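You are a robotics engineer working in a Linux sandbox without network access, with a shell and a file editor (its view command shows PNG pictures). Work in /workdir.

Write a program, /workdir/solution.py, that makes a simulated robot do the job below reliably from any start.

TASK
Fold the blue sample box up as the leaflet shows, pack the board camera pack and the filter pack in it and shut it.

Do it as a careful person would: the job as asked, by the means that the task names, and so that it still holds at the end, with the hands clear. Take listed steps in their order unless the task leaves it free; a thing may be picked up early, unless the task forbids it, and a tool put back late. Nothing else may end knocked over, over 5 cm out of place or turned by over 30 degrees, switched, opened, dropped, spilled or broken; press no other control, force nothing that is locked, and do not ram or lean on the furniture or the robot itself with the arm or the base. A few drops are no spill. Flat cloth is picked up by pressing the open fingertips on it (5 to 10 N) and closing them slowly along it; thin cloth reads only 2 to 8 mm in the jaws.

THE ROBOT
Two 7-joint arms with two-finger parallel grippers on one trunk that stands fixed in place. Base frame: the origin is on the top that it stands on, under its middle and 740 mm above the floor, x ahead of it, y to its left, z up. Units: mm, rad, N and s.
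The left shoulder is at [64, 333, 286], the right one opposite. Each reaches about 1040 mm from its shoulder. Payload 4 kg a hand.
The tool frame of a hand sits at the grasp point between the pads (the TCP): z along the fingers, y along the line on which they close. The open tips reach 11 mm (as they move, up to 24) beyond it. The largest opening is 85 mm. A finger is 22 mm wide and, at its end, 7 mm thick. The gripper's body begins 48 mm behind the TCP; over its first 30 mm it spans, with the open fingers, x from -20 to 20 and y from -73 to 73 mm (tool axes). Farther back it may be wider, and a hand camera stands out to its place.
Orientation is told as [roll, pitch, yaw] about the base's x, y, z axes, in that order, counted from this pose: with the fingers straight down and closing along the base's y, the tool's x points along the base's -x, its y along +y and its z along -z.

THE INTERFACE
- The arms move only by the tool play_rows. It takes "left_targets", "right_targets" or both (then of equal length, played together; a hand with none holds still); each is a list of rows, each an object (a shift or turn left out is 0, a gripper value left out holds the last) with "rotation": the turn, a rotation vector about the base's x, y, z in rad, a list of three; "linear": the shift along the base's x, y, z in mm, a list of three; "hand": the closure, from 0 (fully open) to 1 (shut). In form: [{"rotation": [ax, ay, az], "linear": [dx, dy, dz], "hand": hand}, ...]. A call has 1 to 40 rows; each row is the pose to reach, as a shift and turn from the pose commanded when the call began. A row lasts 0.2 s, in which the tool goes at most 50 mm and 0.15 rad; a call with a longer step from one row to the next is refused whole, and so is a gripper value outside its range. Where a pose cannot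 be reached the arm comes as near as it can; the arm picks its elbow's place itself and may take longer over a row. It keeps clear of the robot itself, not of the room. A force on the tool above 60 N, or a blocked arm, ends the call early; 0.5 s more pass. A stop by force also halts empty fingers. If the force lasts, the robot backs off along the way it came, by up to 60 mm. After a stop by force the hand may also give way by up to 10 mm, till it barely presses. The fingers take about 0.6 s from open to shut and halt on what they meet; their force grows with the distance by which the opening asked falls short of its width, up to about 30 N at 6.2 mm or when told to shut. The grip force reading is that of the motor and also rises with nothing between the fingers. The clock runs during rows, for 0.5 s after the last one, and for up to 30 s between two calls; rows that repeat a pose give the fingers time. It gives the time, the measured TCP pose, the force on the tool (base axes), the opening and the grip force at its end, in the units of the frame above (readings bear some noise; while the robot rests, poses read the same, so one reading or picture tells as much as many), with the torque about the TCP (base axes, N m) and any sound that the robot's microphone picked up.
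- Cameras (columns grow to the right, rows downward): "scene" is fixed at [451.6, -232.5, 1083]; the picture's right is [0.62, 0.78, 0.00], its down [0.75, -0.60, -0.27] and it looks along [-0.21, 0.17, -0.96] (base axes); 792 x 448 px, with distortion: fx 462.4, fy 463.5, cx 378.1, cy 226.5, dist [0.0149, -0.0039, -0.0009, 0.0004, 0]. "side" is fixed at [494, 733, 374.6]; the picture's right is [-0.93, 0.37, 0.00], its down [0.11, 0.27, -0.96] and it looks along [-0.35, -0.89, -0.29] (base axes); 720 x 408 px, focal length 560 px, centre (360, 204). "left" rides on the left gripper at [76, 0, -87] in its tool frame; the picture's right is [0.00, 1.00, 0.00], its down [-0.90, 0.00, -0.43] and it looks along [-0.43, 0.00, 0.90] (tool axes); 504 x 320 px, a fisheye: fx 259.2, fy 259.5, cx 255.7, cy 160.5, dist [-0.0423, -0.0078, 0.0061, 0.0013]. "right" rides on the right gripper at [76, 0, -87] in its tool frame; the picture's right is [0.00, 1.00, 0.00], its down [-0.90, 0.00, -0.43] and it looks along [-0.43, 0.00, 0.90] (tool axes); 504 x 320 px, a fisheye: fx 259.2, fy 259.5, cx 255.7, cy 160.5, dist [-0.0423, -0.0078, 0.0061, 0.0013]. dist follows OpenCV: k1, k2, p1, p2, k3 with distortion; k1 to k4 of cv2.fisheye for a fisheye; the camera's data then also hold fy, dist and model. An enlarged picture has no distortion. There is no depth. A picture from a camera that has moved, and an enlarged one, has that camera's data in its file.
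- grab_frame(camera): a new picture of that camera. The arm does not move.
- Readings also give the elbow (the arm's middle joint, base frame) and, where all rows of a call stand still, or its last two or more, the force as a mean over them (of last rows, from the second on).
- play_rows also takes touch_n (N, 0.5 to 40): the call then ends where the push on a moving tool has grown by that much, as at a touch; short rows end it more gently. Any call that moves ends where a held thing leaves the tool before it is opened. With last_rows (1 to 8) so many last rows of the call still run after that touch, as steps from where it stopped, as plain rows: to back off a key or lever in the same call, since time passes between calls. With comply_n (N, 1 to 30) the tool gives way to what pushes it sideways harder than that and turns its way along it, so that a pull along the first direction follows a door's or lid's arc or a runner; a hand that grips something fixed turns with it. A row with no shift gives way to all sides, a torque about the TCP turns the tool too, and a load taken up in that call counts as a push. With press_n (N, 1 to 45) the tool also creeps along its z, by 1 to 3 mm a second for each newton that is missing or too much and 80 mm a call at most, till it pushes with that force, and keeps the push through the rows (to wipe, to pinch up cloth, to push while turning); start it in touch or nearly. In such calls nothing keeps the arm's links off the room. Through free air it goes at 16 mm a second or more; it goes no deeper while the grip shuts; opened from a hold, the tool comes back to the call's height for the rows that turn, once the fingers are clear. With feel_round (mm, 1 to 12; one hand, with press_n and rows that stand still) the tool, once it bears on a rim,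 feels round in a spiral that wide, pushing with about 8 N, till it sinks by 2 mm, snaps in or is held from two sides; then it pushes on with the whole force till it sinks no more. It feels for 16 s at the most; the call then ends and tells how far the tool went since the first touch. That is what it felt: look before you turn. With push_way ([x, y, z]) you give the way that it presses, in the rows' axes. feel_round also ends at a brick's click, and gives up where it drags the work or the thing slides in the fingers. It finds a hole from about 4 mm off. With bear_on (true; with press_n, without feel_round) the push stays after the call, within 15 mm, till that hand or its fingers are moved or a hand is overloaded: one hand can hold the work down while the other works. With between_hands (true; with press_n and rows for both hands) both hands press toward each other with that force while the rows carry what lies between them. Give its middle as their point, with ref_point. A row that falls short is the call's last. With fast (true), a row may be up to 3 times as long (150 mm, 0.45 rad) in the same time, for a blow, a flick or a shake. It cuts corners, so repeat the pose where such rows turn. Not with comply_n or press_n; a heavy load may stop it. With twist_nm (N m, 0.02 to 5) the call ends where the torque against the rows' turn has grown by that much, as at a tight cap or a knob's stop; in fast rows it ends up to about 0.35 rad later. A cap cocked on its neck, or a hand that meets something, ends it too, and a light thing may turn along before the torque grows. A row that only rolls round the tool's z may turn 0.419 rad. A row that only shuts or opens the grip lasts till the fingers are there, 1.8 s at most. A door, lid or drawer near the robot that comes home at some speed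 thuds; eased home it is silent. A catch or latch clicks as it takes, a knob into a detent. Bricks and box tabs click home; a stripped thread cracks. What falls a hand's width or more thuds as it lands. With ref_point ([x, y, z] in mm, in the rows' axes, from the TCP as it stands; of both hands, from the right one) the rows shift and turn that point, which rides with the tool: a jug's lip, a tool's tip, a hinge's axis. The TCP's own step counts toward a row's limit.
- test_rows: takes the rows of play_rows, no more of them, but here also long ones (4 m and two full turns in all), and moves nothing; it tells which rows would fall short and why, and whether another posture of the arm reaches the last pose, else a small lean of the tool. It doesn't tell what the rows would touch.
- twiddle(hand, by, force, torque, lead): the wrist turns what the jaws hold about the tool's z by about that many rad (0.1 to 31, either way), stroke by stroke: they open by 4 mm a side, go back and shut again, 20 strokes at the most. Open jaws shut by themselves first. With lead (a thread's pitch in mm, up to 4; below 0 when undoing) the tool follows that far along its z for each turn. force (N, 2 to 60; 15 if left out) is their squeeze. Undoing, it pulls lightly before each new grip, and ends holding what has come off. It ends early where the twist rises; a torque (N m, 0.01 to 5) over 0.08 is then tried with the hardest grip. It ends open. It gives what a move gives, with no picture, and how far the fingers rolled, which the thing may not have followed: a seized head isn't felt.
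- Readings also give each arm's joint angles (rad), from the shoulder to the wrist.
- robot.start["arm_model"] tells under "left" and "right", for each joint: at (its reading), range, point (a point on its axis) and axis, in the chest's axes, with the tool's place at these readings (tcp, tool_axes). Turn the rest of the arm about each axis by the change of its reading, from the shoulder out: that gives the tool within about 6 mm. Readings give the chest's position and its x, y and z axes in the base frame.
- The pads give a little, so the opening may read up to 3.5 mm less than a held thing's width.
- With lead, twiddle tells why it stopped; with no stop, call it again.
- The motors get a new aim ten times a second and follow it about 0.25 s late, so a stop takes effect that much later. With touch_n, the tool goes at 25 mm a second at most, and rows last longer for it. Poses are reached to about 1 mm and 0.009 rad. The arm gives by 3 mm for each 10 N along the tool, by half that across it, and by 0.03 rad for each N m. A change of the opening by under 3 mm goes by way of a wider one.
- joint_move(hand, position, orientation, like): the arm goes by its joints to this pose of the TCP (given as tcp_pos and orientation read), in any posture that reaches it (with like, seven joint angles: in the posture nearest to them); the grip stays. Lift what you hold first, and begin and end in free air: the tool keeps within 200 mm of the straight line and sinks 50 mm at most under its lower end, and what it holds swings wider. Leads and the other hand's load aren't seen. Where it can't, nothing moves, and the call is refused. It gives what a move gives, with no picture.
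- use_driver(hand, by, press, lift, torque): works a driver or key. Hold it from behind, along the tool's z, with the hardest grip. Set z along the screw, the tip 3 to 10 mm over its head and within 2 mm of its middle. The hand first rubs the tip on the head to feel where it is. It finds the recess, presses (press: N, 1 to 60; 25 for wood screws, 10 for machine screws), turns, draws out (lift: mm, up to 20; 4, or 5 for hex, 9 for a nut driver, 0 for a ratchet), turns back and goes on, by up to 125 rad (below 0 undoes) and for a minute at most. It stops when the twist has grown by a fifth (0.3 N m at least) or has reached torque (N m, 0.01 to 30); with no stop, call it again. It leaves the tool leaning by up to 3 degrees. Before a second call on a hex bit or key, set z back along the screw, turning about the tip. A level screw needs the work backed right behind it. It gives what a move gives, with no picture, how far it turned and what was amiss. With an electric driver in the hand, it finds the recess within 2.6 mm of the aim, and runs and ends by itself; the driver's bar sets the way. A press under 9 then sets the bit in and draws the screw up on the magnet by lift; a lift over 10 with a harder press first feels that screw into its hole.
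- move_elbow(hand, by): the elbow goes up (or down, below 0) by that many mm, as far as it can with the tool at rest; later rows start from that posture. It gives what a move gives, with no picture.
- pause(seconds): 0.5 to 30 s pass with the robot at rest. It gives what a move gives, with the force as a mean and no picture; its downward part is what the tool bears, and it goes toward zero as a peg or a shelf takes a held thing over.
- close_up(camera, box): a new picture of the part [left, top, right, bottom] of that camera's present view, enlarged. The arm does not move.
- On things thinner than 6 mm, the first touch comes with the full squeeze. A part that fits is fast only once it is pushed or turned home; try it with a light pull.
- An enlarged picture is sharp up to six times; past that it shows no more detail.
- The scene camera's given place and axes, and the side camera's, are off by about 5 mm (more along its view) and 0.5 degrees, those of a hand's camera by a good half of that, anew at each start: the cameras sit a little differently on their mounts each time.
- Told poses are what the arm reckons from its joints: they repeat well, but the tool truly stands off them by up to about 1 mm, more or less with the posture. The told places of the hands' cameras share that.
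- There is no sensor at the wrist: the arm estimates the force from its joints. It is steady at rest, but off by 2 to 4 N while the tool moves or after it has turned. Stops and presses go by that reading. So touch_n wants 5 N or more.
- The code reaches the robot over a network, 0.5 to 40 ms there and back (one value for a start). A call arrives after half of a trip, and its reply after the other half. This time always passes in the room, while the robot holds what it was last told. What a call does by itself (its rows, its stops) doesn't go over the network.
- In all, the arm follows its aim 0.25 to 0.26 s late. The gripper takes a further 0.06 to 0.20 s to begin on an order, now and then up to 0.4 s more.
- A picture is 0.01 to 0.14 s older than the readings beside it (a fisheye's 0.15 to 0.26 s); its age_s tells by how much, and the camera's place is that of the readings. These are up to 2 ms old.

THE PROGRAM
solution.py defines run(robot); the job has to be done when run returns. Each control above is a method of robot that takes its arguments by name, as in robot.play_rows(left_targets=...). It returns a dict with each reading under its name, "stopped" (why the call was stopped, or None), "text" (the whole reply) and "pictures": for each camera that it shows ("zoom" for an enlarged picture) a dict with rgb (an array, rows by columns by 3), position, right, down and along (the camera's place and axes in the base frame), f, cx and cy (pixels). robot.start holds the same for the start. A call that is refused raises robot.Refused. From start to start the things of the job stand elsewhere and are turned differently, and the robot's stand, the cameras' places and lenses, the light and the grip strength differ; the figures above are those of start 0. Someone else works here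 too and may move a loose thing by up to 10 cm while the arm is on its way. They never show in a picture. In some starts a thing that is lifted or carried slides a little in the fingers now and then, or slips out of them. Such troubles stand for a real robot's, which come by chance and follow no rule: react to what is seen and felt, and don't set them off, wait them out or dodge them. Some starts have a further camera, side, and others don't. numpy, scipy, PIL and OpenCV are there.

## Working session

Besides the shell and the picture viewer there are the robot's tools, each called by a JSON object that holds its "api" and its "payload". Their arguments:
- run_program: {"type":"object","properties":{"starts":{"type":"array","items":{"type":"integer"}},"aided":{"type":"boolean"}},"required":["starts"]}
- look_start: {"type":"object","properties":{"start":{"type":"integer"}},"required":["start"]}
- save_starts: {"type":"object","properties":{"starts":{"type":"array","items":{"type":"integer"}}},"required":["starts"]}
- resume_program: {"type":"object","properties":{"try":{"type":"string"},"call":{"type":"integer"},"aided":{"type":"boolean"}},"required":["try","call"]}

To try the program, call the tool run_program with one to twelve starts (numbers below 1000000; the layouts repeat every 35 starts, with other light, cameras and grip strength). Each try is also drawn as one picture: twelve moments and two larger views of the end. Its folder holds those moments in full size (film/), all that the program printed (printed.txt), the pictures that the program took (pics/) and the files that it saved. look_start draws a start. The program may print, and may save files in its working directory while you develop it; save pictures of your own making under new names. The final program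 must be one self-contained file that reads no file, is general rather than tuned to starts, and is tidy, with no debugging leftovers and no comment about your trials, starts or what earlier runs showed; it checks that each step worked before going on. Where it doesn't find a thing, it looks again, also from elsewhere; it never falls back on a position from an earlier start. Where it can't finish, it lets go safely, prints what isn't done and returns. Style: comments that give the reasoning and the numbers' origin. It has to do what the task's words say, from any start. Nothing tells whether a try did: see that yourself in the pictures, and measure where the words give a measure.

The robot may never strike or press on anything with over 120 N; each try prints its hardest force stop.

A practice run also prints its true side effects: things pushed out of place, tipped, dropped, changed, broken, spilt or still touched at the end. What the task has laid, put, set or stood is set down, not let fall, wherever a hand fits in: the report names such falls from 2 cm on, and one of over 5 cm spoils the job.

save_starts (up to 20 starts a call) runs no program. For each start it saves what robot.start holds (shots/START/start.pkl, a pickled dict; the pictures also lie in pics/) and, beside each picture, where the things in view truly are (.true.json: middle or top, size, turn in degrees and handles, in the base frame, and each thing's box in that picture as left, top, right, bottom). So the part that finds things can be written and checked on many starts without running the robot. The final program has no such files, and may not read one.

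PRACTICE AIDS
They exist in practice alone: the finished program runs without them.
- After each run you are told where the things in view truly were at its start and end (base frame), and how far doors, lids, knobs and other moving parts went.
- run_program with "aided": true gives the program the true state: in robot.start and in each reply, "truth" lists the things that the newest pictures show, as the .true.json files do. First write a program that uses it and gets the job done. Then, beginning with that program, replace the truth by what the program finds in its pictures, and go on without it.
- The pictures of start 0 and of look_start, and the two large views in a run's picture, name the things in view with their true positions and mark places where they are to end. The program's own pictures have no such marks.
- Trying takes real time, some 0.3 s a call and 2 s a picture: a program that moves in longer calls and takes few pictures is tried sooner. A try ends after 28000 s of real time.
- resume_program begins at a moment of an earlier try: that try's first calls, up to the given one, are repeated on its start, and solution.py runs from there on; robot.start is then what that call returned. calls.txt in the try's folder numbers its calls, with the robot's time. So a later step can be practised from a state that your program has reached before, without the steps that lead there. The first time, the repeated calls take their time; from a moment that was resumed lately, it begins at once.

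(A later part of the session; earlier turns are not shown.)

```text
truly, at the end (base frame, mm): blue sample box middle [265.0, 39.0, 2.0], turned 90.0 degrees; board camera pack middle [258.0, 82.0, 13.0], turned -177.0 degrees; blue sample box inside top [261.0, 39.0, 3.0], turned 90.0 degrees; filter pack middle [261.0, 10.0, 12.0], turned 1.0 degrees; blue sample box right wall top middle [265.0, 124.0, 63.0], turned to 86.5 degrees (shut 90.0, open 0.0); blue sample box right front ear middle [295.0, 124.0, 31.0], turned to 89.5 degrees (shut 90.0, open 0.0); blue sample box right outer wall middle [265.0, 127.0, 32.0], turned to 89.6 degrees (shut 90.0, open 0.0); blue sample box right inner wall middle [265.0, 120.0, 33.0], turned to 92.8 degrees (shut 90.0, open 0.0); blue sample box right lid wing middle [264.0, 115.0, 38.0], turned to 92.7 degrees (shut 90.0, open 0.0); blue sample box right back ear middle [235.0, 124.0, 30.0], turned to 89.5 degrees (shut 90.0, open 0.0); blue sample box left wall top middle [265.0, -47.0, 62.0], turned to 91.2 degrees (shut 90.0, open 0.0); blue sample box lid middle [265.0, 39.0, 60.0], turned to 91.3 degrees (shut 90.0, open 0.0); blue sample box left front ear middle [296.0, -46.0, 31.0], turned to 89.5 degrees (shut 90.0, open 0.0); blue sample box left outer wall middle [265.0, -50.0, 32.0], turned to 89.5 degrees (shut 90.0, open 0.0); blue sample box front wall middle [320.0, 39.0, 32.0], turned to 89.1 degrees (shut 90.0, open 0.0); blue sample box tuck flap middle [317.0, 39.0, 31.0], turned to 88.3 degrees (shut 90.0, open 0.0)
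truly, parts that move: blue sample box left front ear turns from 90 (shut) to 0 (open) degrees: -0 at the start, -22.9 to 148.7 on the way, 89.5 at the end; blue sample box front wall turns from 90 (shut) to 0 (open) degrees: 0 at the start, -9.4 to 146.6 on the way, 89.1 at the end; blue sample box left outer wall turns from 90 (shut) to 0 (open) degrees: -0 at the start, -1.1 to 90.4 on the way, 89.5 at the end; blue sample box right inner wall turns from 90 (shut) to 0 (open) degrees: 0 at the start, 0 to 111.1 on the way, 92.8 at the end; blue sample box left wall top turns from 90 (shut) to 0 (open) degrees: 0 at the start, -0.3 to 95.3 on the way, 91.2 at the end; blue sample box left inner wall turns from 90 (shut) to 0 (open) degrees: 0 at the start, 0 to 109.3 on the way, 88.2 at the end; blue sample box right front ear turns from 90 (shut) to 0 (open) degrees: -0 at the start, -22.9 to 149.1 on the way, 89.5 at the end; blue sample box right wall top turns from 90 (shut) to 0 (open) degrees: 0 at the start, 0 to 89.9 on the way, 86.5 at the end
Setback: the right hand did not get hold of the board camera pack
The box is folded, packed and shut.

start 721: the program ran to its end; ended at 795 s after 384 calls; force stops 0; side effects: none; picture: runs/061_start721/film.png
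truly, at the start (base frame, mm): blue sample box middle [216.0, -94.0, 2.0], turned 55.0 degrees; board camera pack middle [265.0, -359.0, 10.0], turned 146.0 degrees; blue sample box inside top [212.0, -92.0, 3.0], turned 55.0 degrees; filter pack middle [102.0, 195.0, 9.0], turned 154.0 degrees; blue sample box right front ear middle [346.0, -53.0, 2.0], turned to -0.0 degrees (shut 90.0, open 0.0); blue sample box right inner wall middle [323.0, 58.0, 2.0], turned to 0.0 degrees (shut 90.0, open 0.0); blue sample box right wall top middle [304.0, 31.0, 2.0], turned to 0.0 degrees (shut 90.0, open 0.0); blue sample box right outer wall middle [284.0, 3.0, 2.0], turned to -0.0 degrees (shut 90.0, open 0.0); blue sample box front wall middle [285.0, -143.0, 2.0], turned to 0.0 degrees (shut 90.0, open 0.0); blue sample box left front ear middle [221.0, -231.0, 2.0], turned to -0.0 degrees (shut 90.0, open 0.0)
truly, at the end (base frame, mm): blue sample box middle [267.0, 39.0, 2.0], turned 90.0 degrees; board camera pack middle [260.0, 81.0, 13.0], turned -178.0 degrees; blue sample box inside top [263.0, 39.0, 3.0], turned 90.0 degrees; filter pack middle [261.0, 10.0, 12.0], turned -179.0 degrees; blue sample box right wall top middle [266.0, 125.0, 63.0], turned to 90.3 degrees (shut 90.0, open 0.0); blue sample box right front ear middle [297.0, 125.0, 31.0], turned to 89.5 degrees (shut 90.0, open 0.0); blue sample box right outer wall middle [266.0, 128.0, 32.0], turned to 89.5 degrees (shut 90.0, open 0.0); blue sample box right inner wall middle [266.0, 121.0, 33.0], turned to 89.0 degrees (shut 90.0, open 0.0); blue sample box right lid wing middle [265.0, 115.0, 38.0], turned to 92.8 degrees (shut 90.0, open 0.0); blue sample box right back ear middle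 [237.0, 124.0, 30.0], turned to 89.5 degrees (shut 90.0, open 0.0); blue sample box left wall top middle [267.0, -46.0, 62.0], turned to 92.0 degrees (shut 90.0, open 0.0); blue sample box lid middle [266.0, 39.0, 60.0], turned to 91.3 degrees (shut 90.0, open 0.0); blue sample box left front ear middle [298.0, -45.0, 31.0], turned to 89.5 degrees (shut 90.0, open 0.0); blue sample box left outer wall middle [267.0, -49.0, 32.0], turned to 89.6 degrees (shut 90.0, open 0.0); blue sample box front wall middle [321.0, 40.0, 32.0], turned to 89.1 degrees (shut 90.0, open 0.0); blue sample box tuck flap middle [318.0, 40.0, 31.0], turned to 88.3 degrees (shut 90.0, open 0.0)
truly, parts that move: blue sample box right front ear turns from 90 (shut) to 0 (open) degrees: -0 at the start, -23.8 to 149.4 on the way, 89.5 at the end; blue sample box right inner wall turns from 90 (shut) to 0 (open) degrees: 0 at the start, 0 to 109.5 on the way, 89 at the end; blue sample box right wall top turns from 90 (shut) to 0 (open) degrees: 0 at the start, 0 to 93.9 on the way, 90.3 at the end; blue sample box right outer wall turns from 90 (shut) to 0 (open) degrees: -0 at the start, -0.3 to 90.4 on the way, 89.5 at the end; blue sample box front wall turns from 90 (shut) to 0 (open) degrees: 0 at the start, -8.5 to 146.9 on the way, 89.1 at the end; blue sample box left front ear turns from 90 (shut) to 0 (open) degrees: -0 at the start, -23.8 to 148 on the way, 89.5 at the end; blue sample box left inner wall turns from 90 (shut) to 0 (open) degrees: 0 at the start, 0 to 109.3 on the way, 87.4 at the end; blue sample box left wall top turns from 90 (shut) to 0 (open) degrees: 0 at the start, -0.2 to 98.7 on the way, 92 at the end
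Setback: the right hand did not get hold of the board camera pack
The box is folded, packed and shut.

start 722: the program ran to its end; ended at 756 s after 372 calls; force stops 0; side effects: none; picture: runs/061_start722/film.png
truly, at the start (base frame, mm): blue sample box middle [196.0, -65.0, 2.0], turned 55.0 degrees; board camera pack middle [236.0, -310.0, 10.0], turned 51.0 degrees; blue sample box inside top [193.0, -63.0, 3.0], turned 55.0 degrees; filter pack middle [239.0, 217.0, 9.0], turned -5.0 degrees; blue sample box right front ear middle [327.0, -23.0, 2.0], turned to -0.0 degrees (shut 90.0, open 0.0); blue sample box right inner wall middle [302.0, 88.0, 2.0], turned to 0.0 degrees (shut 90.0, open 0.0); blue sample box right wall top middle [283.0, 61.0, 2.0], turned to 0.0 degrees (shut 90.0, open 0.0); blue sample box right outer wall middle [264.0, 33.0, 2.0], turned to -0.0 degrees (shut 90.0, open 0.0); blue sample box front wall middle [266.0, -113.0, 2.0], turned to 0.0 degrees (shut 90.0, open 0.0); blue sample box right back ear middle [190.0, 72.0, 2.0], turned to 0.0 degrees (shut 90.0, open 0.0); blue sample box back wall middle [127.0, -17.0, 2.0], turned to -0.0 degrees (shut 90.0, open 0.0); blue sample box right lid wing middle [115.0, 112.0, 2.0], turned to 0.0 degrees (shut 90.0, open 0.0); blue sample box left front ear middle [203.0, -201.0, 2.0], turned to -0.0 degrees (shut 90.0, open 0.0); blue sample box left outer wall middle [129.0, -163.0, 2.0], turned to -0.0 degrees (shut 90.0, open 0.0); blue sample box lid middle [59.0, 31.0, 2.0], turned to -0.0 degrees (shut 90.0, open 0.0); blue sample box left back ear middle [66.0, -107.0, 2.0], turned to 0.0 degrees (shut 90.0, open 0.0)
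truly, at the end (base frame, mm): blue sample box middle [265.0, 39.0, 2.0], turned 90.0 degrees; board camera pack middle [258.0, 82.0, 13.0], turned 1.0 degrees; blue sample box inside top [261.0, 39.0, 3.0], turned 90.0 degrees; filter pack middle [259.0, 9.0, 12.0], turned 1.0 degrees; blue sample box right wall top middle [264.0, 124.0, 63.0], turned to 88.9 degrees (shut 90.0, open 0.0); blue sample box right front ear middle [295.0, 124.0, 31.0], turned to 89.5 degrees (shut 90.0, open 0.0); blue sample box right outer wall middle [264.0, 127.0, 32.0], turned to 89.5 degrees (shut 90.0, open 0.0); blue sample box right inner wall middle [264.0, 120.0, 33.0], turned to 90.4 degrees (shut 90.0, open 0.0); blue sample box right lid wing middle [264.0, 115.0, 38.0], turned to 92.8 degrees (shut 90.0, open 0.0); blue sample box right back ear middle [235.0, 124.0, 30.0], turned to 89.5 degrees (shut 90.0, open 0.0); blue sample box left wall top middle [265.0, -46.0, 62.0], turned to 91.4 degrees (shut 90.0, open 0.0); blue sample box lid middle [264.0, 39.0, 60.0], turned to 91.3 degrees (shut 90.0, open 0.0); blue sample box left front ear middle [295.0, -46.0, 31.0], turned to 89.5 degrees (shut 90.0, open 0.0); blue sample box left outer wall middle [265.0, -50.0, 32.0], turned to 89.5 degrees (shut 90.0, open 0.0); blue sample box front wall middle [319.0, 39.0, 32.0], turned to 89.1 degrees (shut 90.0, open 0.0); blue sample box tuck flap middle [316.0, 39.0, 31.0], turned to 88.3 degrees (shut 90.0, open 0.0)
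truly, parts that move: blue sample box right front ear turns from 90 (shut) to 0 (open) degrees: -0 at the start, -23 to 148.8 on the way, 89.5 at the end; blue sample box right inner wall turns from 90 (shut) to 0 (open) degrees: 0 at the start, 0 to 110.6 on the way, 90.4 at the end; blue sample box right wall top turns from 90 (shut) to 0 (open) degrees: 0 at the start, 0 to 94.5 on the way, 88.9 at the end; blue sample box right outer wall turns from 90 (shut) to 0 (open) degrees: -0 at the start, -0.2 to 90.4 on the way, 89.5 at the end; blue sample box front wall turns from 90 (shut) to 0 (open) degrees: 0 at the start, -8.8 to 146.6 on the way, 89.1 at the end; blue sample box right back ear turns from 90 (shut) to 0 (open) degrees: 0 at the start, -42.5 to 143.2 on the way, 89.5 at the end; blue sample box back wall turns from 90 (shut) to 0 (open) degrees: -0 at the start, -0 to 152.1 on the way, 86.9 at the end; blue sample box right lid wing turns from 90 (shut) to 0 (open) degrees: 0 at the start, -0.1 to 159.1 on the way, 92.8 at the end
Setback: the right hand did not get hold of the board camera pack
The box is folded, packed and shut.

start 723: the program ran to its end; ended at 942 s after 457 calls; force stops 0; side effects: none; picture: runs/061_start723/film.png
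truly, at the start (base frame, mm): blue sample box middle [87.0, -174.0, 2.0], turned -93.0 degrees; board camera pack middle [134.0, 143.0, 10.0], turned -48.0 degrees; blue sample box inside top [91.0, -175.0, 3.0], turned -93.0 degrees; filter pack middle [241.0, -419.0, 9.0], turned 104.0 degrees; leaflet middle [495.0, -66.0, 133.0], turned -90.0 degrees; blue sample box right lid wing middle [250.0, -282.0, 2.0], turned to 0.0 degrees (shut 90.0, open 0.0); blue sample box tuck flap middle [334.0, -187.0, 2.0], turned to -0.0 degrees (shut 90.0, open 0.0); blue sample box right back ear middle [165.0, -287.0, 2.0], turned to 0.0 degrees (shut 90.0, open 0.0); blue sample box left lid wing middle [260.0, -83.0, 2.0], turned to 0.0 degrees (shut 90.0, open 0.0)
truly, at the end (base frame, mm): blue sample box middle [267.0, 40.0, 2.0], turned 90.0 degrees; board camera pack middle [260.0, 83.0, 13.0], turned 1.0 degrees; blue sample box inside top [263.0, 40.0, 3.0], turned 90.0 degrees; filter pack middle [260.0, 9.0, 12.0], turned -178.0 degrees; blue sample box right wall top middle [267.0, 125.0, 63.0], turned to 89.6 degrees (shut 90.0, open 0.0); blue sample box right front ear middle [298.0, 125.0, 31.0], turned to 89.5 degrees (shut 90.0, open 0.0); blue sample box right outer wall middle [267.0, 129.0, 32.0], turned to 89.5 degrees (shut 90.0, open 0.0); blue sample box right inner wall middle [267.0, 121.0, 33.0], turned to 89.8 degrees (shut 90.0, open 0.0); blue sample box right lid wing middle [266.0, 116.0, 38.0], turned to 92.2 degrees (shut 90.0, open 0.0); blue sample box right back ear middle [238.0, 125.0, 30.0], turned to 89.5 degrees (shut 90.0, open 0.0); leaflet middle [495.0, -66.0, 133.0], turned -90.0 degrees; blue sample box left wall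 top middle [267.0, -45.0, 62.0], turned to 91.6 degrees (shut 90.0, open 0.0); blue sample box lid middle [267.0, 40.0, 60.0], turned to 91.3 degrees (shut 90.0, open 0.0); blue sample box left front ear middle [298.0, -45.0, 31.0], turned to 89.5 degrees (shut 90.0, open 0.0); blue sample box front wall middle [322.0, 40.0, 32.0], turned to 89.1 degrees (shut 90.0, open 0.0); blue sample box left outer wall middle [267.0, -49.0, 32.0], turned to 89.6 degrees (shut 90.0, open 0.0)
truly, parts that move: blue sample box right lid wing turns from 90 (shut) to 0 (open) degrees: 0 at the start, 0 to 157.2 on the way, 92.2 at the end; blue sample box tuck flap turns from 90 (shut) to 0 (open) degrees: -0 at the start, -0 to 111.5 on the way, 88.3 at the end; blue sample box right back ear turns from 90 (shut) to 0 (open) degrees: 0 at the start, -35.9 to 142.5 on the way, 89.5 at the end; blue sample box left lid wing turns from 90 (shut) to 0 (open) degrees: 0 at the start, -0.1 to 159.9 on the way, 94.1 at the end; blue sample box lid turns from 90 (shut) to 0 (open) degrees: -0 at the start, -2.5 to 91.3 on the way, 91.3 at the end; blue sample box right inner wall turns from 90 (shut) to 0 (open) degrees: 0 at the start, -0.1 to 109.4 on the way, 89.8 at the end; blue sample box right wall top turns from 90 (shut) to 0 (open) degrees: 0 at the start, 0 to 92.9 on the way, 89.6 at the end; blue sample box right outer wall turns from 90 (shut) to 0 (open) degrees: -0 at the start, -0.3 to 90.4 on the way, 89.5 at the end
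The box is folded, packed and shut.
```

```bash
cd /workdir; md5sum solution.py; wc -l solution.py; ls runs | tail -15
```

```text
37696dc246345fd012738f15d67079d3  solution.py
1924 solution.py
060_start709
060_start710
060_start711
061_start712
061_start713
061_start714
061_start715
061_start716
061_start717
061_start718
061_start719
061_start720
061_start721
061_start722
061_start723
```

```bash
cd /workdir/dev; cat > m61.py <<'E'
import glob, cv2, numpy as np
ims=[]
for d in sorted(glob.glob('/workdir/runs/061_*')):
    f=sorted(glob.glob(d+'/pics/*_right.png'))[-1]
    im=cv2.imread(f)[20:190,30:270]
    im=cv2.resize(im,None,fx=1.5,fy=1.5,interpolation=cv2.INTER_CUBIC)
    cv2.putText(im,d[-3:],(4,18),0,0.6,(0,255,255),2)
    ims.append(im)
rows=[np.hstack(ims[i:i+4]) for i in range(0,12,4)]
cv2.imwrite('a.png',np.vstack(rows))
E
python3 m61.py
```

```text
(no output)
```

View /workdir/dev/a.png

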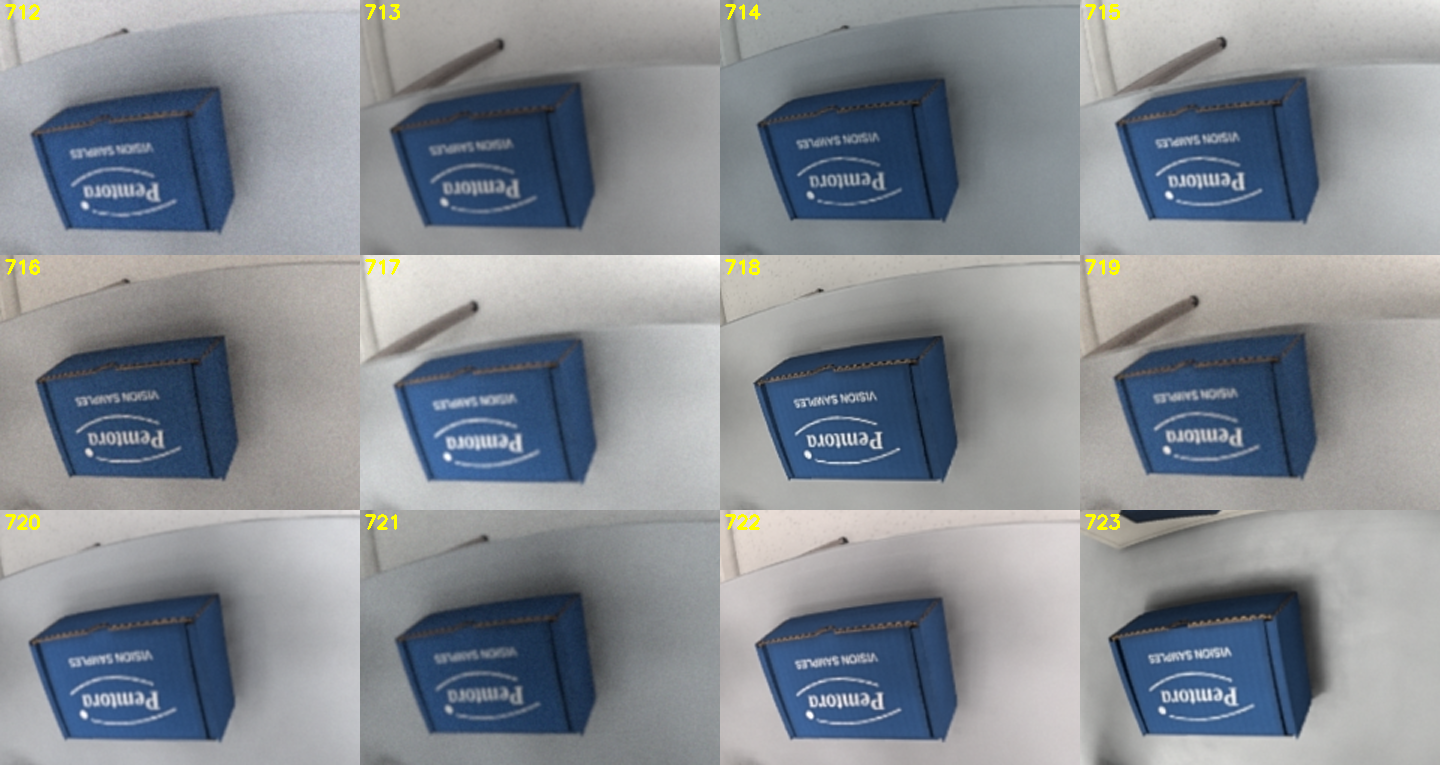

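{"api": "run_program", "payload": {"starts": [724,725,726,727,728,729,730,731,732,733,734]}}

```text
start 724: the program ran to its end; ended at 767 s after 367 calls; force stops 1, the hardest at 60 N; side effects: none; picture: runs/062_start724/film.png
truly, at the start (base frame, mm): blue sample box middle [195.0, -58.0, 2.0], turned 121.0 degrees; board camera pack middle [230.0, -406.0, 10.0], turned -59.0 degrees; blue sample box inside top [191.0, -61.0, 3.0], turned 121.0 degrees; filter pack middle [184.0, 201.0, 9.0], turned -26.0 degrees; blue sample box left inner wall middle [291.0, -217.0, 2.0], turned to 0.0 degrees (shut 90.0, open 0.0); blue sample box left front ear middle [322.0, -108.0, 2.0], turned to -0.0 degrees (shut 90.0, open 0.0); blue sample box front wall middle [267.0, -15.0, 2.0], turned to 0.0 degrees (shut 90.0, open 0.0); blue sample box left wall top middle [274.0, -189.0, 2.0], turned to 0.0 degrees (shut 90.0, open 0.0)
truly, at the end (base frame, mm): blue sample box middle [267.0, 39.0, 2.0], turned 90.0 degrees; board camera pack middle [261.0, 79.0, 13.0], turned 1.0 degrees; blue sample box inside top [263.0, 39.0, 3.0], turned 90.0 degrees; filter pack middle [261.0, 8.0, 12.0], turned -1.0 degrees; blue sample box right wall top middle [268.0, 124.0, 63.0], turned to 90.2 degrees (shut 90.0, open 0.0); blue sample box right front ear middle [298.0, 124.0, 31.0], turned to 89.5 degrees (shut 90.0, open 0.0); blue sample box right outer wall middle [268.0, 127.0, 32.0], turned to 89.5 degrees (shut 90.0, open 0.0); blue sample box right inner wall middle [267.0, 120.0, 33.0], turned to 89.2 degrees (shut 90.0, open 0.0); blue sample box right lid wing middle [267.0, 114.0, 38.0], turned to 94.0 degrees (shut 90.0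, open 0.0); blue sample box right back ear middle [238.0, 124.0, 30.0], turned to 89.5 degrees (shut 90.0, open 0.0); blue sample box left wall top middle [267.0, -47.0, 63.0], turned to 90.7 degrees (shut 90.0, open 0.0); blue sample box lid middle [267.0, 39.0, 60.0], turned to 91.3 degrees (shut 90.0, open 0.0); blue sample box left front ear middle [297.0, -47.0, 31.0], turned to 89.5 degrees (shut 90.0, open 0.0); blue sample box left outer wall middle [267.0, -50.0, 32.0], turned to 89.5 degrees (shut 90.0, open 0.0); blue sample box front wall middle [322.0, 38.0, 32.0], turned to 89.1 degrees (shut 90.0, open 0.0); blue sample box tuck flap middle [319.0, 38.0, 31.0], turned to 88.3 degrees (shut 90.0, open 0.0)
truly, parts that move: blue sample box left inner wall turns from 90 (shut) to 0 (open) degrees: 0 at the start, -0.1 to 108.7 on the way, 88.7 at the end; blue sample box left front ear turns from 90 (shut) to 0 (open) degrees: -0 at the start, -23.8 to 148.5 on the way, 89.5 at the end; blue sample box front wall turns from 90 (shut) to 0 (open) degrees: 0 at the start, -9.5 to 146.9 on the way, 89.1 at the end; blue sample box left wall top turns from 90 (shut) to 0 (open) degrees: 0 at the start, -0.3 to 98.7 on the way, 90.7 at the end; blue sample box left outer wall turns from 90 (shut) to 0 (open) degrees: -0 at the start, -1 to 90.4 on the way, 89.5 at the end; blue sample box left back ear turns from 90 (shut) to 0 (open) degrees: 0 at the start, -44.7 to 140.3 on the way, 89.5 at the end; blue sample box left lid wing turns from 90 (shut) to 0 (open) degrees: 0 at the start, -0.1 to 161.1 on the way, 94.6 at the end; blue sample box right front ear turns from 90 (shut) to 0 (open) degrees: -0 at the start, -23.8 to 147.5 on the way, 89.5 at the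 end
Setback: a move was stopped: stopped in row 6 (left hand): the force on the tool passed its limit at 60 N (the readings are from after the stop); the commanded pose is now the measured one
The box is folded, packed and shut.

start 725: the program ran to its end; ended at 820 s after 391 calls; force stops 0; side effects: none; picture: runs/062_start725/film.png
truly, at the start (base frame, mm): blue sample box middle [193.0, -131.0, 2.0], turned 123.0 degrees; board camera pack middle [193.0, -599.0, 10.0], turned -147.0 degrees; blue sample box inside top [190.0, -134.0, 3.0], turned 123.0 degrees; filter pack middle [289.0, 92.0, 9.0], turned -152.0 degrees; blue sample box left front ear middle [322.0, -178.0, 2.0], turned to -0.0 degrees (shut 90.0, open 0.0); blue sample box front wall middle [264.0, -86.0, 2.0], turned to 0.0 degrees (shut 90.0, open 0.0)
truly, at the end (base frame, mm): blue sample box middle [266.0, 39.0, 2.0], turned 90.0 degrees; board camera pack middle [259.0, 82.0, 13.0], turned 3.0 degrees; blue sample box inside top [262.0, 39.0, 3.0], turned 90.0 degrees; filter pack middle [259.0, 11.0, 12.0], turned -1.0 degrees; blue sample box right wall top middle [266.0, 124.0, 63.0], turned to 88.1 degrees (shut 90.0, open 0.0); blue sample box right front ear middle [296.0, 124.0, 31.0], turned to 89.5 degrees (shut 90.0, open 0.0); blue sample box right outer wall middle [266.0, 128.0, 32.0], turned to 89.5 degrees (shut 90.0, open 0.0); blue sample box right inner wall middle [266.0, 121.0, 33.0], turned to 91.2 degrees (shut 90.0, open 0.0); blue sample box right lid wing middle [265.0, 115.0, 38.0], turned to 93.1 degrees (shut 90.0, open 0.0); blue sample box right back ear middle [236.0, 124.0, 30.0], turned to 89.5 degrees (shut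 90.0, open 0.0); blue sample box left wall top middle [266.0, -46.0, 62.0], turned to 92.0 degrees (shut 90.0, open 0.0); blue sample box lid middle [265.0, 39.0, 60.0], turned to 91.3 degrees (shut 90.0, open 0.0); blue sample box left front ear middle [296.0, -46.0, 31.0], turned to 89.5 degrees (shut 90.0, open 0.0); blue sample box left outer wall middle [266.0, -49.0, 32.0], turned to 89.6 degrees (shut 90.0, open 0.0); blue sample box front wall middle [320.0, 39.0, 32.0], turned to 89.1 degrees (shut 90.0, open 0.0); blue sample box tuck flap middle [317.0, 39.0, 31.0], turned to 88.3 degrees (shut 90.0, open 0.0)
truly, parts that move: blue sample box left front ear turns from 90 (shut) to 0 (open) degrees: -0 at the start, -21.7 to 149.2 on the way, 89.5 at the end; blue sample box front wall turns from 90 (shut) to 0 (open) degrees: 0 at the start, -8.4 to 146.1 on the way, 89.1 at the end; blue sample box left inner wall turns from 90 (shut) to 0 (open) degrees: 0 at the start, -0.1 to 110.1 on the way, 87.3 at the end; blue sample box left wall top turns from 90 (shut) to 0 (open) degrees: 0 at the start, -0.3 to 97.8 on the way, 92 at the end; blue sample box left outer wall turns from 90 (shut) to 0 (open) degrees: -0 at the start, -0.9 to 90.4 on the way, 89.6 at the end; blue sample box left back ear turns from 90 (shut) to 0 (open) degrees: 0 at the start, -35.7 to 143 on the way, 89.5 at the end; blue sample box left lid wing turns from 90 (shut) to 0 (open) degrees: 0 at the start, -0.2 to 159.2 on the way, 93.6 at the end; blue sample box back wall turns from 90 (shut) to 0 (open) degrees: -0 at the start, -0 to 150.3 on the way, 86.9 at the end
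Setback: the left hand cannot reach its place
Setback: the right arm would meet a joint's stop over the box
The box is folded, packed and shut.

start 726: the program ran to its end; ended at 951 s after 470 calls; force stops 0; side effects: none; picture: runs/062_start726/film.png
truly, at the start (base frame, mm): blue sample box middle [94.0, -157.0, 2.0], turned -102.0 degrees; board camera pack middle [61.0, 193.0, 10.0], turned -129.0 degrees; blue sample box inside top [98.0, -158.0, 3.0], turned -102.0 degrees; filter pack middle [206.0, -406.0, 9.0], turned 76.0 degrees; leaflet middle [464.0, -69.0, 133.0], turned -84.0 degrees; blue sample box left lid wing middle [278.0, -94.0, 2.0], turned to 0.0 degrees (shut 90.0, open 0.0); blue sample box tuck flap middle [335.0, -208.0, 2.0], turned to -0.0 degrees (shut 90.0, open 0.0); blue sample box left back ear middle [197.0, -68.0, 2.0], turned to 0.0 degrees (shut 90.0, open 0.0); blue sample box lid middle [258.0, -191.0, 2.0], turned to -0.0 degrees (shut 90.0, open 0.0); blue sample box back wall middle [177.0, -175.0, 2.0], turned to -0.0 degrees (shut 90.0, open 0.0); blue sample box left wall top middle [125.0, -8.0, 2.0], turned to 0.0 degrees (shut 90.0, open 0.0); blue sample box left inner wall middle [132.0, 25.0, 2.0], turned to 0.0 degrees (shut 90.0, open 0.0); blue sample box left outer wall middle [118.0, -41.0, 2.0], turned to -0.0 degrees (shut 90.0, open 0.0); blue sample box right lid wing middle [238.0, -289.0, 2.0], turned to 0.0 degrees (shut 90.0, open 0.0); blue sample box right back ear middle [153.0, -281.0, 2.0], turned to 0.0 degrees (shut 90.0, open 0.0); blue sample box left front ear middle [34.0, -34.0, 2.0], turned to -0.0 degrees (shut 90.0, open 0.0)
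truly, at the end (base frame, mm): blue sample box middle [265.0, 40.0, 2.0], turned 90.0 degrees; board camera pack middle [258.0, 82.0, 13.0], turned 5.0 degrees; blue sample box inside top [261.0, 40.0, 3.0], turned 90.0 degrees; filter pack middle [261.0, 10.0, 12.0], turned 1.0 degrees; blue sample box right wall top middle [265.0, 125.0, 63.0], turned to 88.5 degrees (shut 90.0, open 0.0); blue sample box right front ear middle [295.0, 125.0, 31.0], turned to 89.5 degrees (shut 90.0, open 0.0); blue sample box right outer wall middle [265.0, 128.0, 32.0], turned to 89.5 degrees (shut 90.0, open 0.0); blue sample box right inner wall middle [265.0, 121.0, 33.0], turned to 90.9 degrees (shut 90.0, open 0.0); blue sample box right lid wing middle [264.0, 115.0, 38.0], turned to 93.2 degrees (shut 90.0, open 0.0); blue sample box right back ear middle [235.0, 125.0, 30.0], turned to 89.5 degrees (shut 90.0, open 0.0); leaflet middle [467.0, -68.0, 133.0], turned -85.0 degrees; blue sample box left wall top middle [266.0, -46.0, 63.0], turned to 91.0 degrees (shut 90.0, open 0.0); blue sample box lid middle [265.0, 40.0, 60.0], turned to 91.0 degrees (shut 90.0, open 0.0); blue sample box left outer wall middle [266.0, -49.0, 32.0], turned to 89.5 degrees (shut 90.0, open 0.0); blue sample box front wall middle [320.0, 40.0, 32.0], turned to 89.1 degrees (shut 90.0, open 0.0); blue sample box tuck flap middle [317.0, 40.0, 31.0], turned to 88.6 degrees (shut 90.0, open 0.0)
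truly, parts that move: blue sample box left lid wing turns from 90 (shut) to 0 (open) degrees: 0 at the start, -0.4 to 159.9 on the way, 93.5 at the end; blue sample box tuck flap turns from 90 (shut) to 0 (open) degrees: -0 at the start, -0 to 110.9 on the way, 88.6 at the end; blue sample box left back ear turns from 90 (shut) to 0 (open) degrees: 0 at the start, -40.8 to 144.1 on the way, 89.5 at the end; blue sample box lid turns from 90 (shut) to 0 (open) degrees: -0 at the start, -2.9 to 91 on the way, 91 at the end; blue sample box back wall turns from 90 (shut) to 0 (open) degrees: -0 at the start, -0 to 151.6 on the way, 86.5 at the end; blue sample box left wall top turns from 90 (shut) to 0 (open) degrees: 0 at the start, -0.3 to 98.4 on the way, 91 at the end; blue sample box left inner wall turns from 90 (shut) to 0 (open) degrees: 0 at the start, -0.1 to 109.9 on the way, 88.3 at the end; blue sample box left outer wall turns from 90 (shut) to 0 (open) degrees: -0 at the start, -0.9 to 90.4 on the way, 89.5 at the end
The box is folded, packed and shut.

start 727: the program ran to its end; ended at 761 s after 377 calls; force stops 0; side effects: none; picture: runs/062_start727/film.png
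truly, at the start (base frame, mm): blue sample box middle [191.0, -70.0, 2.0], turned 104.0 degrees; board camera pack middle [258.0, -422.0, 10.0], turned 14.0 degrees; blue sample box inside top [187.0, -71.0, 3.0], turned 104.0 degrees; filter pack middle [74.0, 195.0, 9.0], turned -122.0 degrees; blue sample box left inner wall middle [237.0, -250.0, 2.0], turned to 0.0 degrees (shut 90.0, open 0.0); blue sample box front wall middle [273.0, -49.0, 2.0], turned to 0.0 degrees (shut 90.0, open 0.0); blue sample box left front ear middle [298.0, -155.0, 2.0], turned to -0.0 degrees (shut 90.0, open 0.0); blue sample box right front ear middle [245.0, 56.0, 2.0], turned to -0.0 degrees (shut 90.0, open 0.0); blue sample box left wall top middle [229.0, -218.0, 2.0], turned to 0.0 degrees (shut 90.0, open 0.0)
truly, at the end (base frame, mm): blue sample box middle [267.0, 39.0, 2.0], turned 90.0 degrees; board camera pack middle [260.0, 83.0, 13.0], turned 5.0 degrees; blue sample box inside top [263.0, 39.0, 3.0], turned 90.0 degrees; filter pack middle [261.0, 10.0, 12.0], turned 1.0 degrees; blue sample box right wall top middle [267.0, 124.0, 63.0], turned to 85.2 degrees (shut 90.0, open 0.0); blue sample box right front ear middle [297.0, 124.0, 31.0], turned to 89.5 degrees (shut 90.0, open 0.0); blue sample box right outer wall middle [267.0, 128.0, 32.0], turned to 89.6 degrees (shut 90.0, open 0.0); blue sample box right inner wall middle [267.0, 121.0, 33.0], turned to 94.1 degrees (shut 90.0, open 0.0); blue sample box right lid wing middle [266.0, 115.0, 38.0], turned to 93.0 degrees (shut 90.0, open 0.0); blue sample box right back ear middle [237.0, 124.0, 30.0], turned to 89.5 degrees (shut 90.0, open 0.0); blue sample box left wall top middle [267.0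, -46.0, 63.0], turned to 89.1 degrees (shut 90.0, open 0.0); blue sample box lid middle [267.0, 39.0, 60.0], turned to 91.3 degrees (shut 90.0, open 0.0); blue sample box left front ear middle [298.0, -46.0, 31.0], turned to 89.5 degrees (shut 90.0, open 0.0); blue sample box left outer wall middle [267.0, -49.0, 32.0], turned to 89.5 degrees (shut 90.0, open 0.0); blue sample box front wall middle [321.0, 39.0, 32.0], turned to 89.1 degrees (shut 90.0, open 0.0); blue sample box tuck flap middle [318.0, 39.0, 31.0], turned to 88.3 degrees (shut 90.0, open 0.0)
truly, parts that move: blue sample box left inner wall turns from 90 (shut) to 0 (open) degrees: 0 at the start, 0 to 109.5 on the way, 90.2 at the end; blue sample box front wall turns from 90 (shut) to 0 (open) degrees: 0 at the start, -8.9 to 145.5 on the way, 89.1 at the end; blue sample box left front ear turns from 90 (shut) to 0 (open) degrees: -0 at the start, -20.2 to 148.5 on the way, 89.5 at the end; blue sample box right front ear turns from 90 (shut) to 0 (open) degrees: -0 at the start, -20.2 to 148.6 on the way, 89.5 at the end; blue sample box left wall top turns from 90 (shut) to 0 (open) degrees: 0 at the start, -0.2 to 94.3 on the way, 89.1 at the end; blue sample box left outer wall turns from 90 (shut) to 0 (open) degrees: -0 at the start, -1 to 90.4 on the way, 89.5 at the end; blue sample box left back ear turns from 90 (shut) to 0 (open) degrees: 0 at the start, -35.9 to 141.1 on the way, 89.5 at the end; blue sample box left lid wing turns from 90 (shut) to 0 (open) degrees: 0 at the start, -0.1 to 159.2 on the way, 93.2 at the end
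Setback: the left hand did not get hold of the filter pack
The box is folded, packed and shut.

start 728: the program ran to its end; ended at 693 s after 333 calls; force stops 0; side effects: none; picture: runs/062_start728/film.png
truly, at the start (base frame, mm): blue sample box middle [253.0, -43.0, 2.0], turned 74.0 degrees; board camera pack middle [234.0, -480.0, 10.0], turned -102.0 degrees; blue sample box inside top [249.0, -42.0, 3.0], turned 74.0 degrees; filter pack middle [191.0, 235.0, 9.0], turned 107.0 degrees; blue sample box right front ear middle [363.0, 38.0, 2.0], turned to -0.0 degrees (shut 90.0, open 0.0); blue sample box front wall middle [334.0, -67.0, 2.0], turned to 0.0 degrees (shut 90.0, open 0.0); blue sample box right outer wall middle [286.0, 71.0, 2.0], turned to -0.0 degrees (shut 90.0, open 0.0); blue sample box right wall top middle [295.0, 104.0, 2.0], turned to 0.0 degrees (shut 90.0, open 0.0); blue sample box right inner wall middle [304.0, 136.0, 2.0], turned to 0.0 degrees (shut 90.0, open 0.0); blue sample box left front ear middle [303.0, -171.0, 2.0], turned to -0.0 degrees (shut 90.0, open 0.0)
truly, at the end (base frame, mm): blue sample box middle [267.0, 39.0, 2.0], turned 90.0 degrees; board camera pack middle [262.0, 81.0, 13.0], turned 1.0 degrees; blue sample box inside top [263.0, 39.0, 3.0], turned 90.0 degrees; filter pack middle [260.0, 9.0, 12.0], turned -179.0 degrees; blue sample box right wall top middle [266.0, 124.0, 62.0], turned to 91.2 degrees (shut 90.0, open 0.0); blue sample box right front ear middle [297.0, 124.0, 31.0], turned to 89.5 degrees (shut 90.0, open 0.0); blue sample box right outer wall middle [266.0, 128.0, 32.0], turned to 89.6 degrees (shut 90.0, open 0.0); blue sample box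 right inner wall middle [266.0, 120.0, 32.0], turned to 88.1 degrees (shut 90.0, open 0.0); blue sample box right lid wing middle [265.0, 115.0, 38.0], turned to 93.4 degrees (shut 90.0, open 0.0); blue sample box right back ear middle [237.0, 124.0, 30.0], turned to 89.5 degrees (shut 90.0, open 0.0); blue sample box left wall top middle [267.0, -46.0, 62.0], turned to 91.9 degrees (shut 90.0, open 0.0); blue sample box lid middle [266.0, 39.0, 60.0], turned to 91.3 degrees (shut 90.0, open 0.0); blue sample box left front ear middle [297.0, -46.0, 31.0], turned to 89.5 degrees (shut 90.0, open 0.0); blue sample box left outer wall middle [267.0, -49.0, 32.0], turned to 89.6 degrees (shut 90.0, open 0.0); blue sample box front wall middle [321.0, 39.0, 32.0], turned to 89.1 degrees (shut 90.0, open 0.0); blue sample box tuck flap middle [318.0, 39.0, 31.0], turned to 88.3 degrees (shut 90.0, open 0.0)
truly, parts that move: blue sample box right front ear turns from 90 (shut) to 0 (open) degrees: -0 at the start, -19.9 to 148.1 on the way, 89.5 at the end; blue sample box front wall turns from 90 (shut) to 0 (open) degrees: 0 at the start, -8.9 to 145.4 on the way, 89.1 at the end; blue sample box right outer wall turns from 90 (shut) to 0 (open) degrees: -0 at the start, -0.3 to 90.4 on the way, 89.6 at the end; blue sample box right wall top turns from 90 (shut) to 0 (open) degrees: 0 at the start, 0 to 94 on the way, 91.2 at the end; blue sample box right inner wall turns from 90 (shut) to 0 (open) degrees: 0 at the start, 0 to 110.6 on the way, 88.1 at the end; blue sample box left front ear turns from 90 (shut) to 0 (open) degrees: -0 at the start, -19.9 to 149.8 on the way, 89.5 at the end; blue sample box left inner wall turns from 90 (shut) to 0 (open) degrees: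 0 at the start, -0.1 to 110.1 on the way, 87.4 at the end; blue sample box left wall top turns from 90 (shut) to 0 (open) degrees: 0 at the start, -0.2 to 98.2 on the way, 91.9 at the end
The box is folded, packed and shut.

start 729: the program ran to its end; ended at 720 s after 359 calls; force stops 1, the hardest at 60 N; side effects: none; picture: runs/062_start729/film.png
truly, at the start (base frame, mm): blue sample box middle [146.0, 63.0, 2.0], turned 102.0 degrees; board camera pack middle [84.0, -229.0, 10.0], turned 30.0 degrees; blue sample box inside top [142.0, 62.0, 3.0], turned 102.0 degrees; filter pack middle [206.0, 298.0, 9.0], turned -46.0 degrees; blue sample box left front ear middle [250.0, -25.0, 2.0], turned to -0.0 degrees (shut 90.0, open 0.0); blue sample box front wall middle [228.0, 81.0, 2.0], turned to 0.0 degrees (shut 90.0, open 0.0); blue sample box left outer wall middle [171.0, -53.0, 2.0], turned to -0.0 degrees (shut 90.0, open 0.0); blue sample box left wall top middle [178.0, -86.0, 2.0], turned to 0.0 degrees (shut 90.0, open 0.0); blue sample box left inner wall middle [185.0, -119.0, 2.0], turned to 0.0 degrees (shut 90.0, open 0.0); blue sample box right front ear middle [204.0, 187.0, 2.0], turned to -0.0 degrees (shut 90.0, open 0.0); blue sample box left back ear middle [88.0, -60.0, 2.0], turned to 0.0 degrees (shut 90.0, open 0.0)
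truly, at the end (base frame, mm): blue sample box middle [267.0, 39.0, 2.0], turned 90.0 degrees; board camera pack middle [262.0, 81.0, 13.0], turned 1.0 degrees; blue sample box inside top [263.0, 39.0, 3.0], turned 90.0 degrees; filter pack middle [262.0, 10.0, 12.0], turned 0.0 degrees; blue sample box right wall top middle [267.0, 124.0, 63.0], turned to 88.3 degrees (shut 90.0, open 0.0); blue sample box right front ear middle [298.0, 124.0, 31.0], turned to 89.5 degrees (shut 90.0, open 0.0); blue sample box right outer wall middle [267.0, 127.0, 32.0], turned to 89.5 degrees (shut 90.0, open 0.0); blue sample box right inner wall middle [267.0, 120.0, 33.0], turned to 91.0 degrees (shut 90.0, open 0.0); blue sample box right lid wing middle [266.0, 115.0, 38.0], turned to 92.4 degrees (shut 90.0, open 0.0); blue sample box right back ear middle [238.0, 124.0, 30.0], turned to 89.5 degrees (shut 90.0, open 0.0); blue sample box left wall top middle [267.0, -46.0, 62.0], turned to 91.0 degrees (shut 90.0, open 0.0); blue sample box lid middle [267.0, 39.0, 60.0], turned to 91.3 degrees (shut 90.0, open 0.0); blue sample box left front ear middle [298.0, -46.0, 31.0], turned to 89.5 degrees (shut 90.0, open 0.0); blue sample box left outer wall middle [267.0, -50.0, 32.0], turned to 89.5 degrees (shut 90.0, open 0.0); blue sample box front wall middle [322.0, 39.0, 32.0], turned to 89.1 degrees (shut 90.0, open 0.0); blue sample box tuck flap middle [319.0, 39.0, 31.0], turned to 88.3 degrees (shut 90.0, open 0.0)
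truly, parts that move: blue sample box left front ear turns from 90 (shut) to 0 (open) degrees: -0 at the start, -20.8 to 148 on the way, 89.5 at the end; blue sample box front wall turns from 90 (shut) to 0 (open) degrees: 0 at the start, -8 to 145.8 on the way, 89.1 at the end; blue sample box left outer wall turns from 90 (shut) to 0 (open) degrees: -0 at the start, -1 to 90.4 on the way, 89.5 at the end; blue sample box left wall top turns from 90 (shut) to 0 (open) degrees: 0 at the start, -0.3 to 98.7 on the way, 91 at the end; blue sample box left inner wall turns from 90 (shut) to 0 (open) degrees: 0 at the start, 0 to 109.3 on the way, 88.3 at the end; blue sample box right front ear turns from 90 (shut) to 0 (open) degrees: -0 at the start, -20.8 to 149.2 on the way, 89.5 at the end; blue sample box left back ear turns from 90 (shut) to 0 (open) degrees: 0 at the start, -46 to 143.9 on the way, 89.5 at the end; blue sample box right inner wall turns from 90 (shut) to 0 (open) degrees: 0 at the start, 0 to 109.3 on the way, 91 at the end
Setback: a move was stopped: stopped in row 3 (left hand): the force on the tool passed its limit at 60 N (the readings are from after the stop); the commanded pose is now the measured one
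The box is folded, packed and shut.

start 730: the program ran to its end; ended at 766 s after 371 calls; force stops 0; side effects: none; picture: runs/062_start730/film.png
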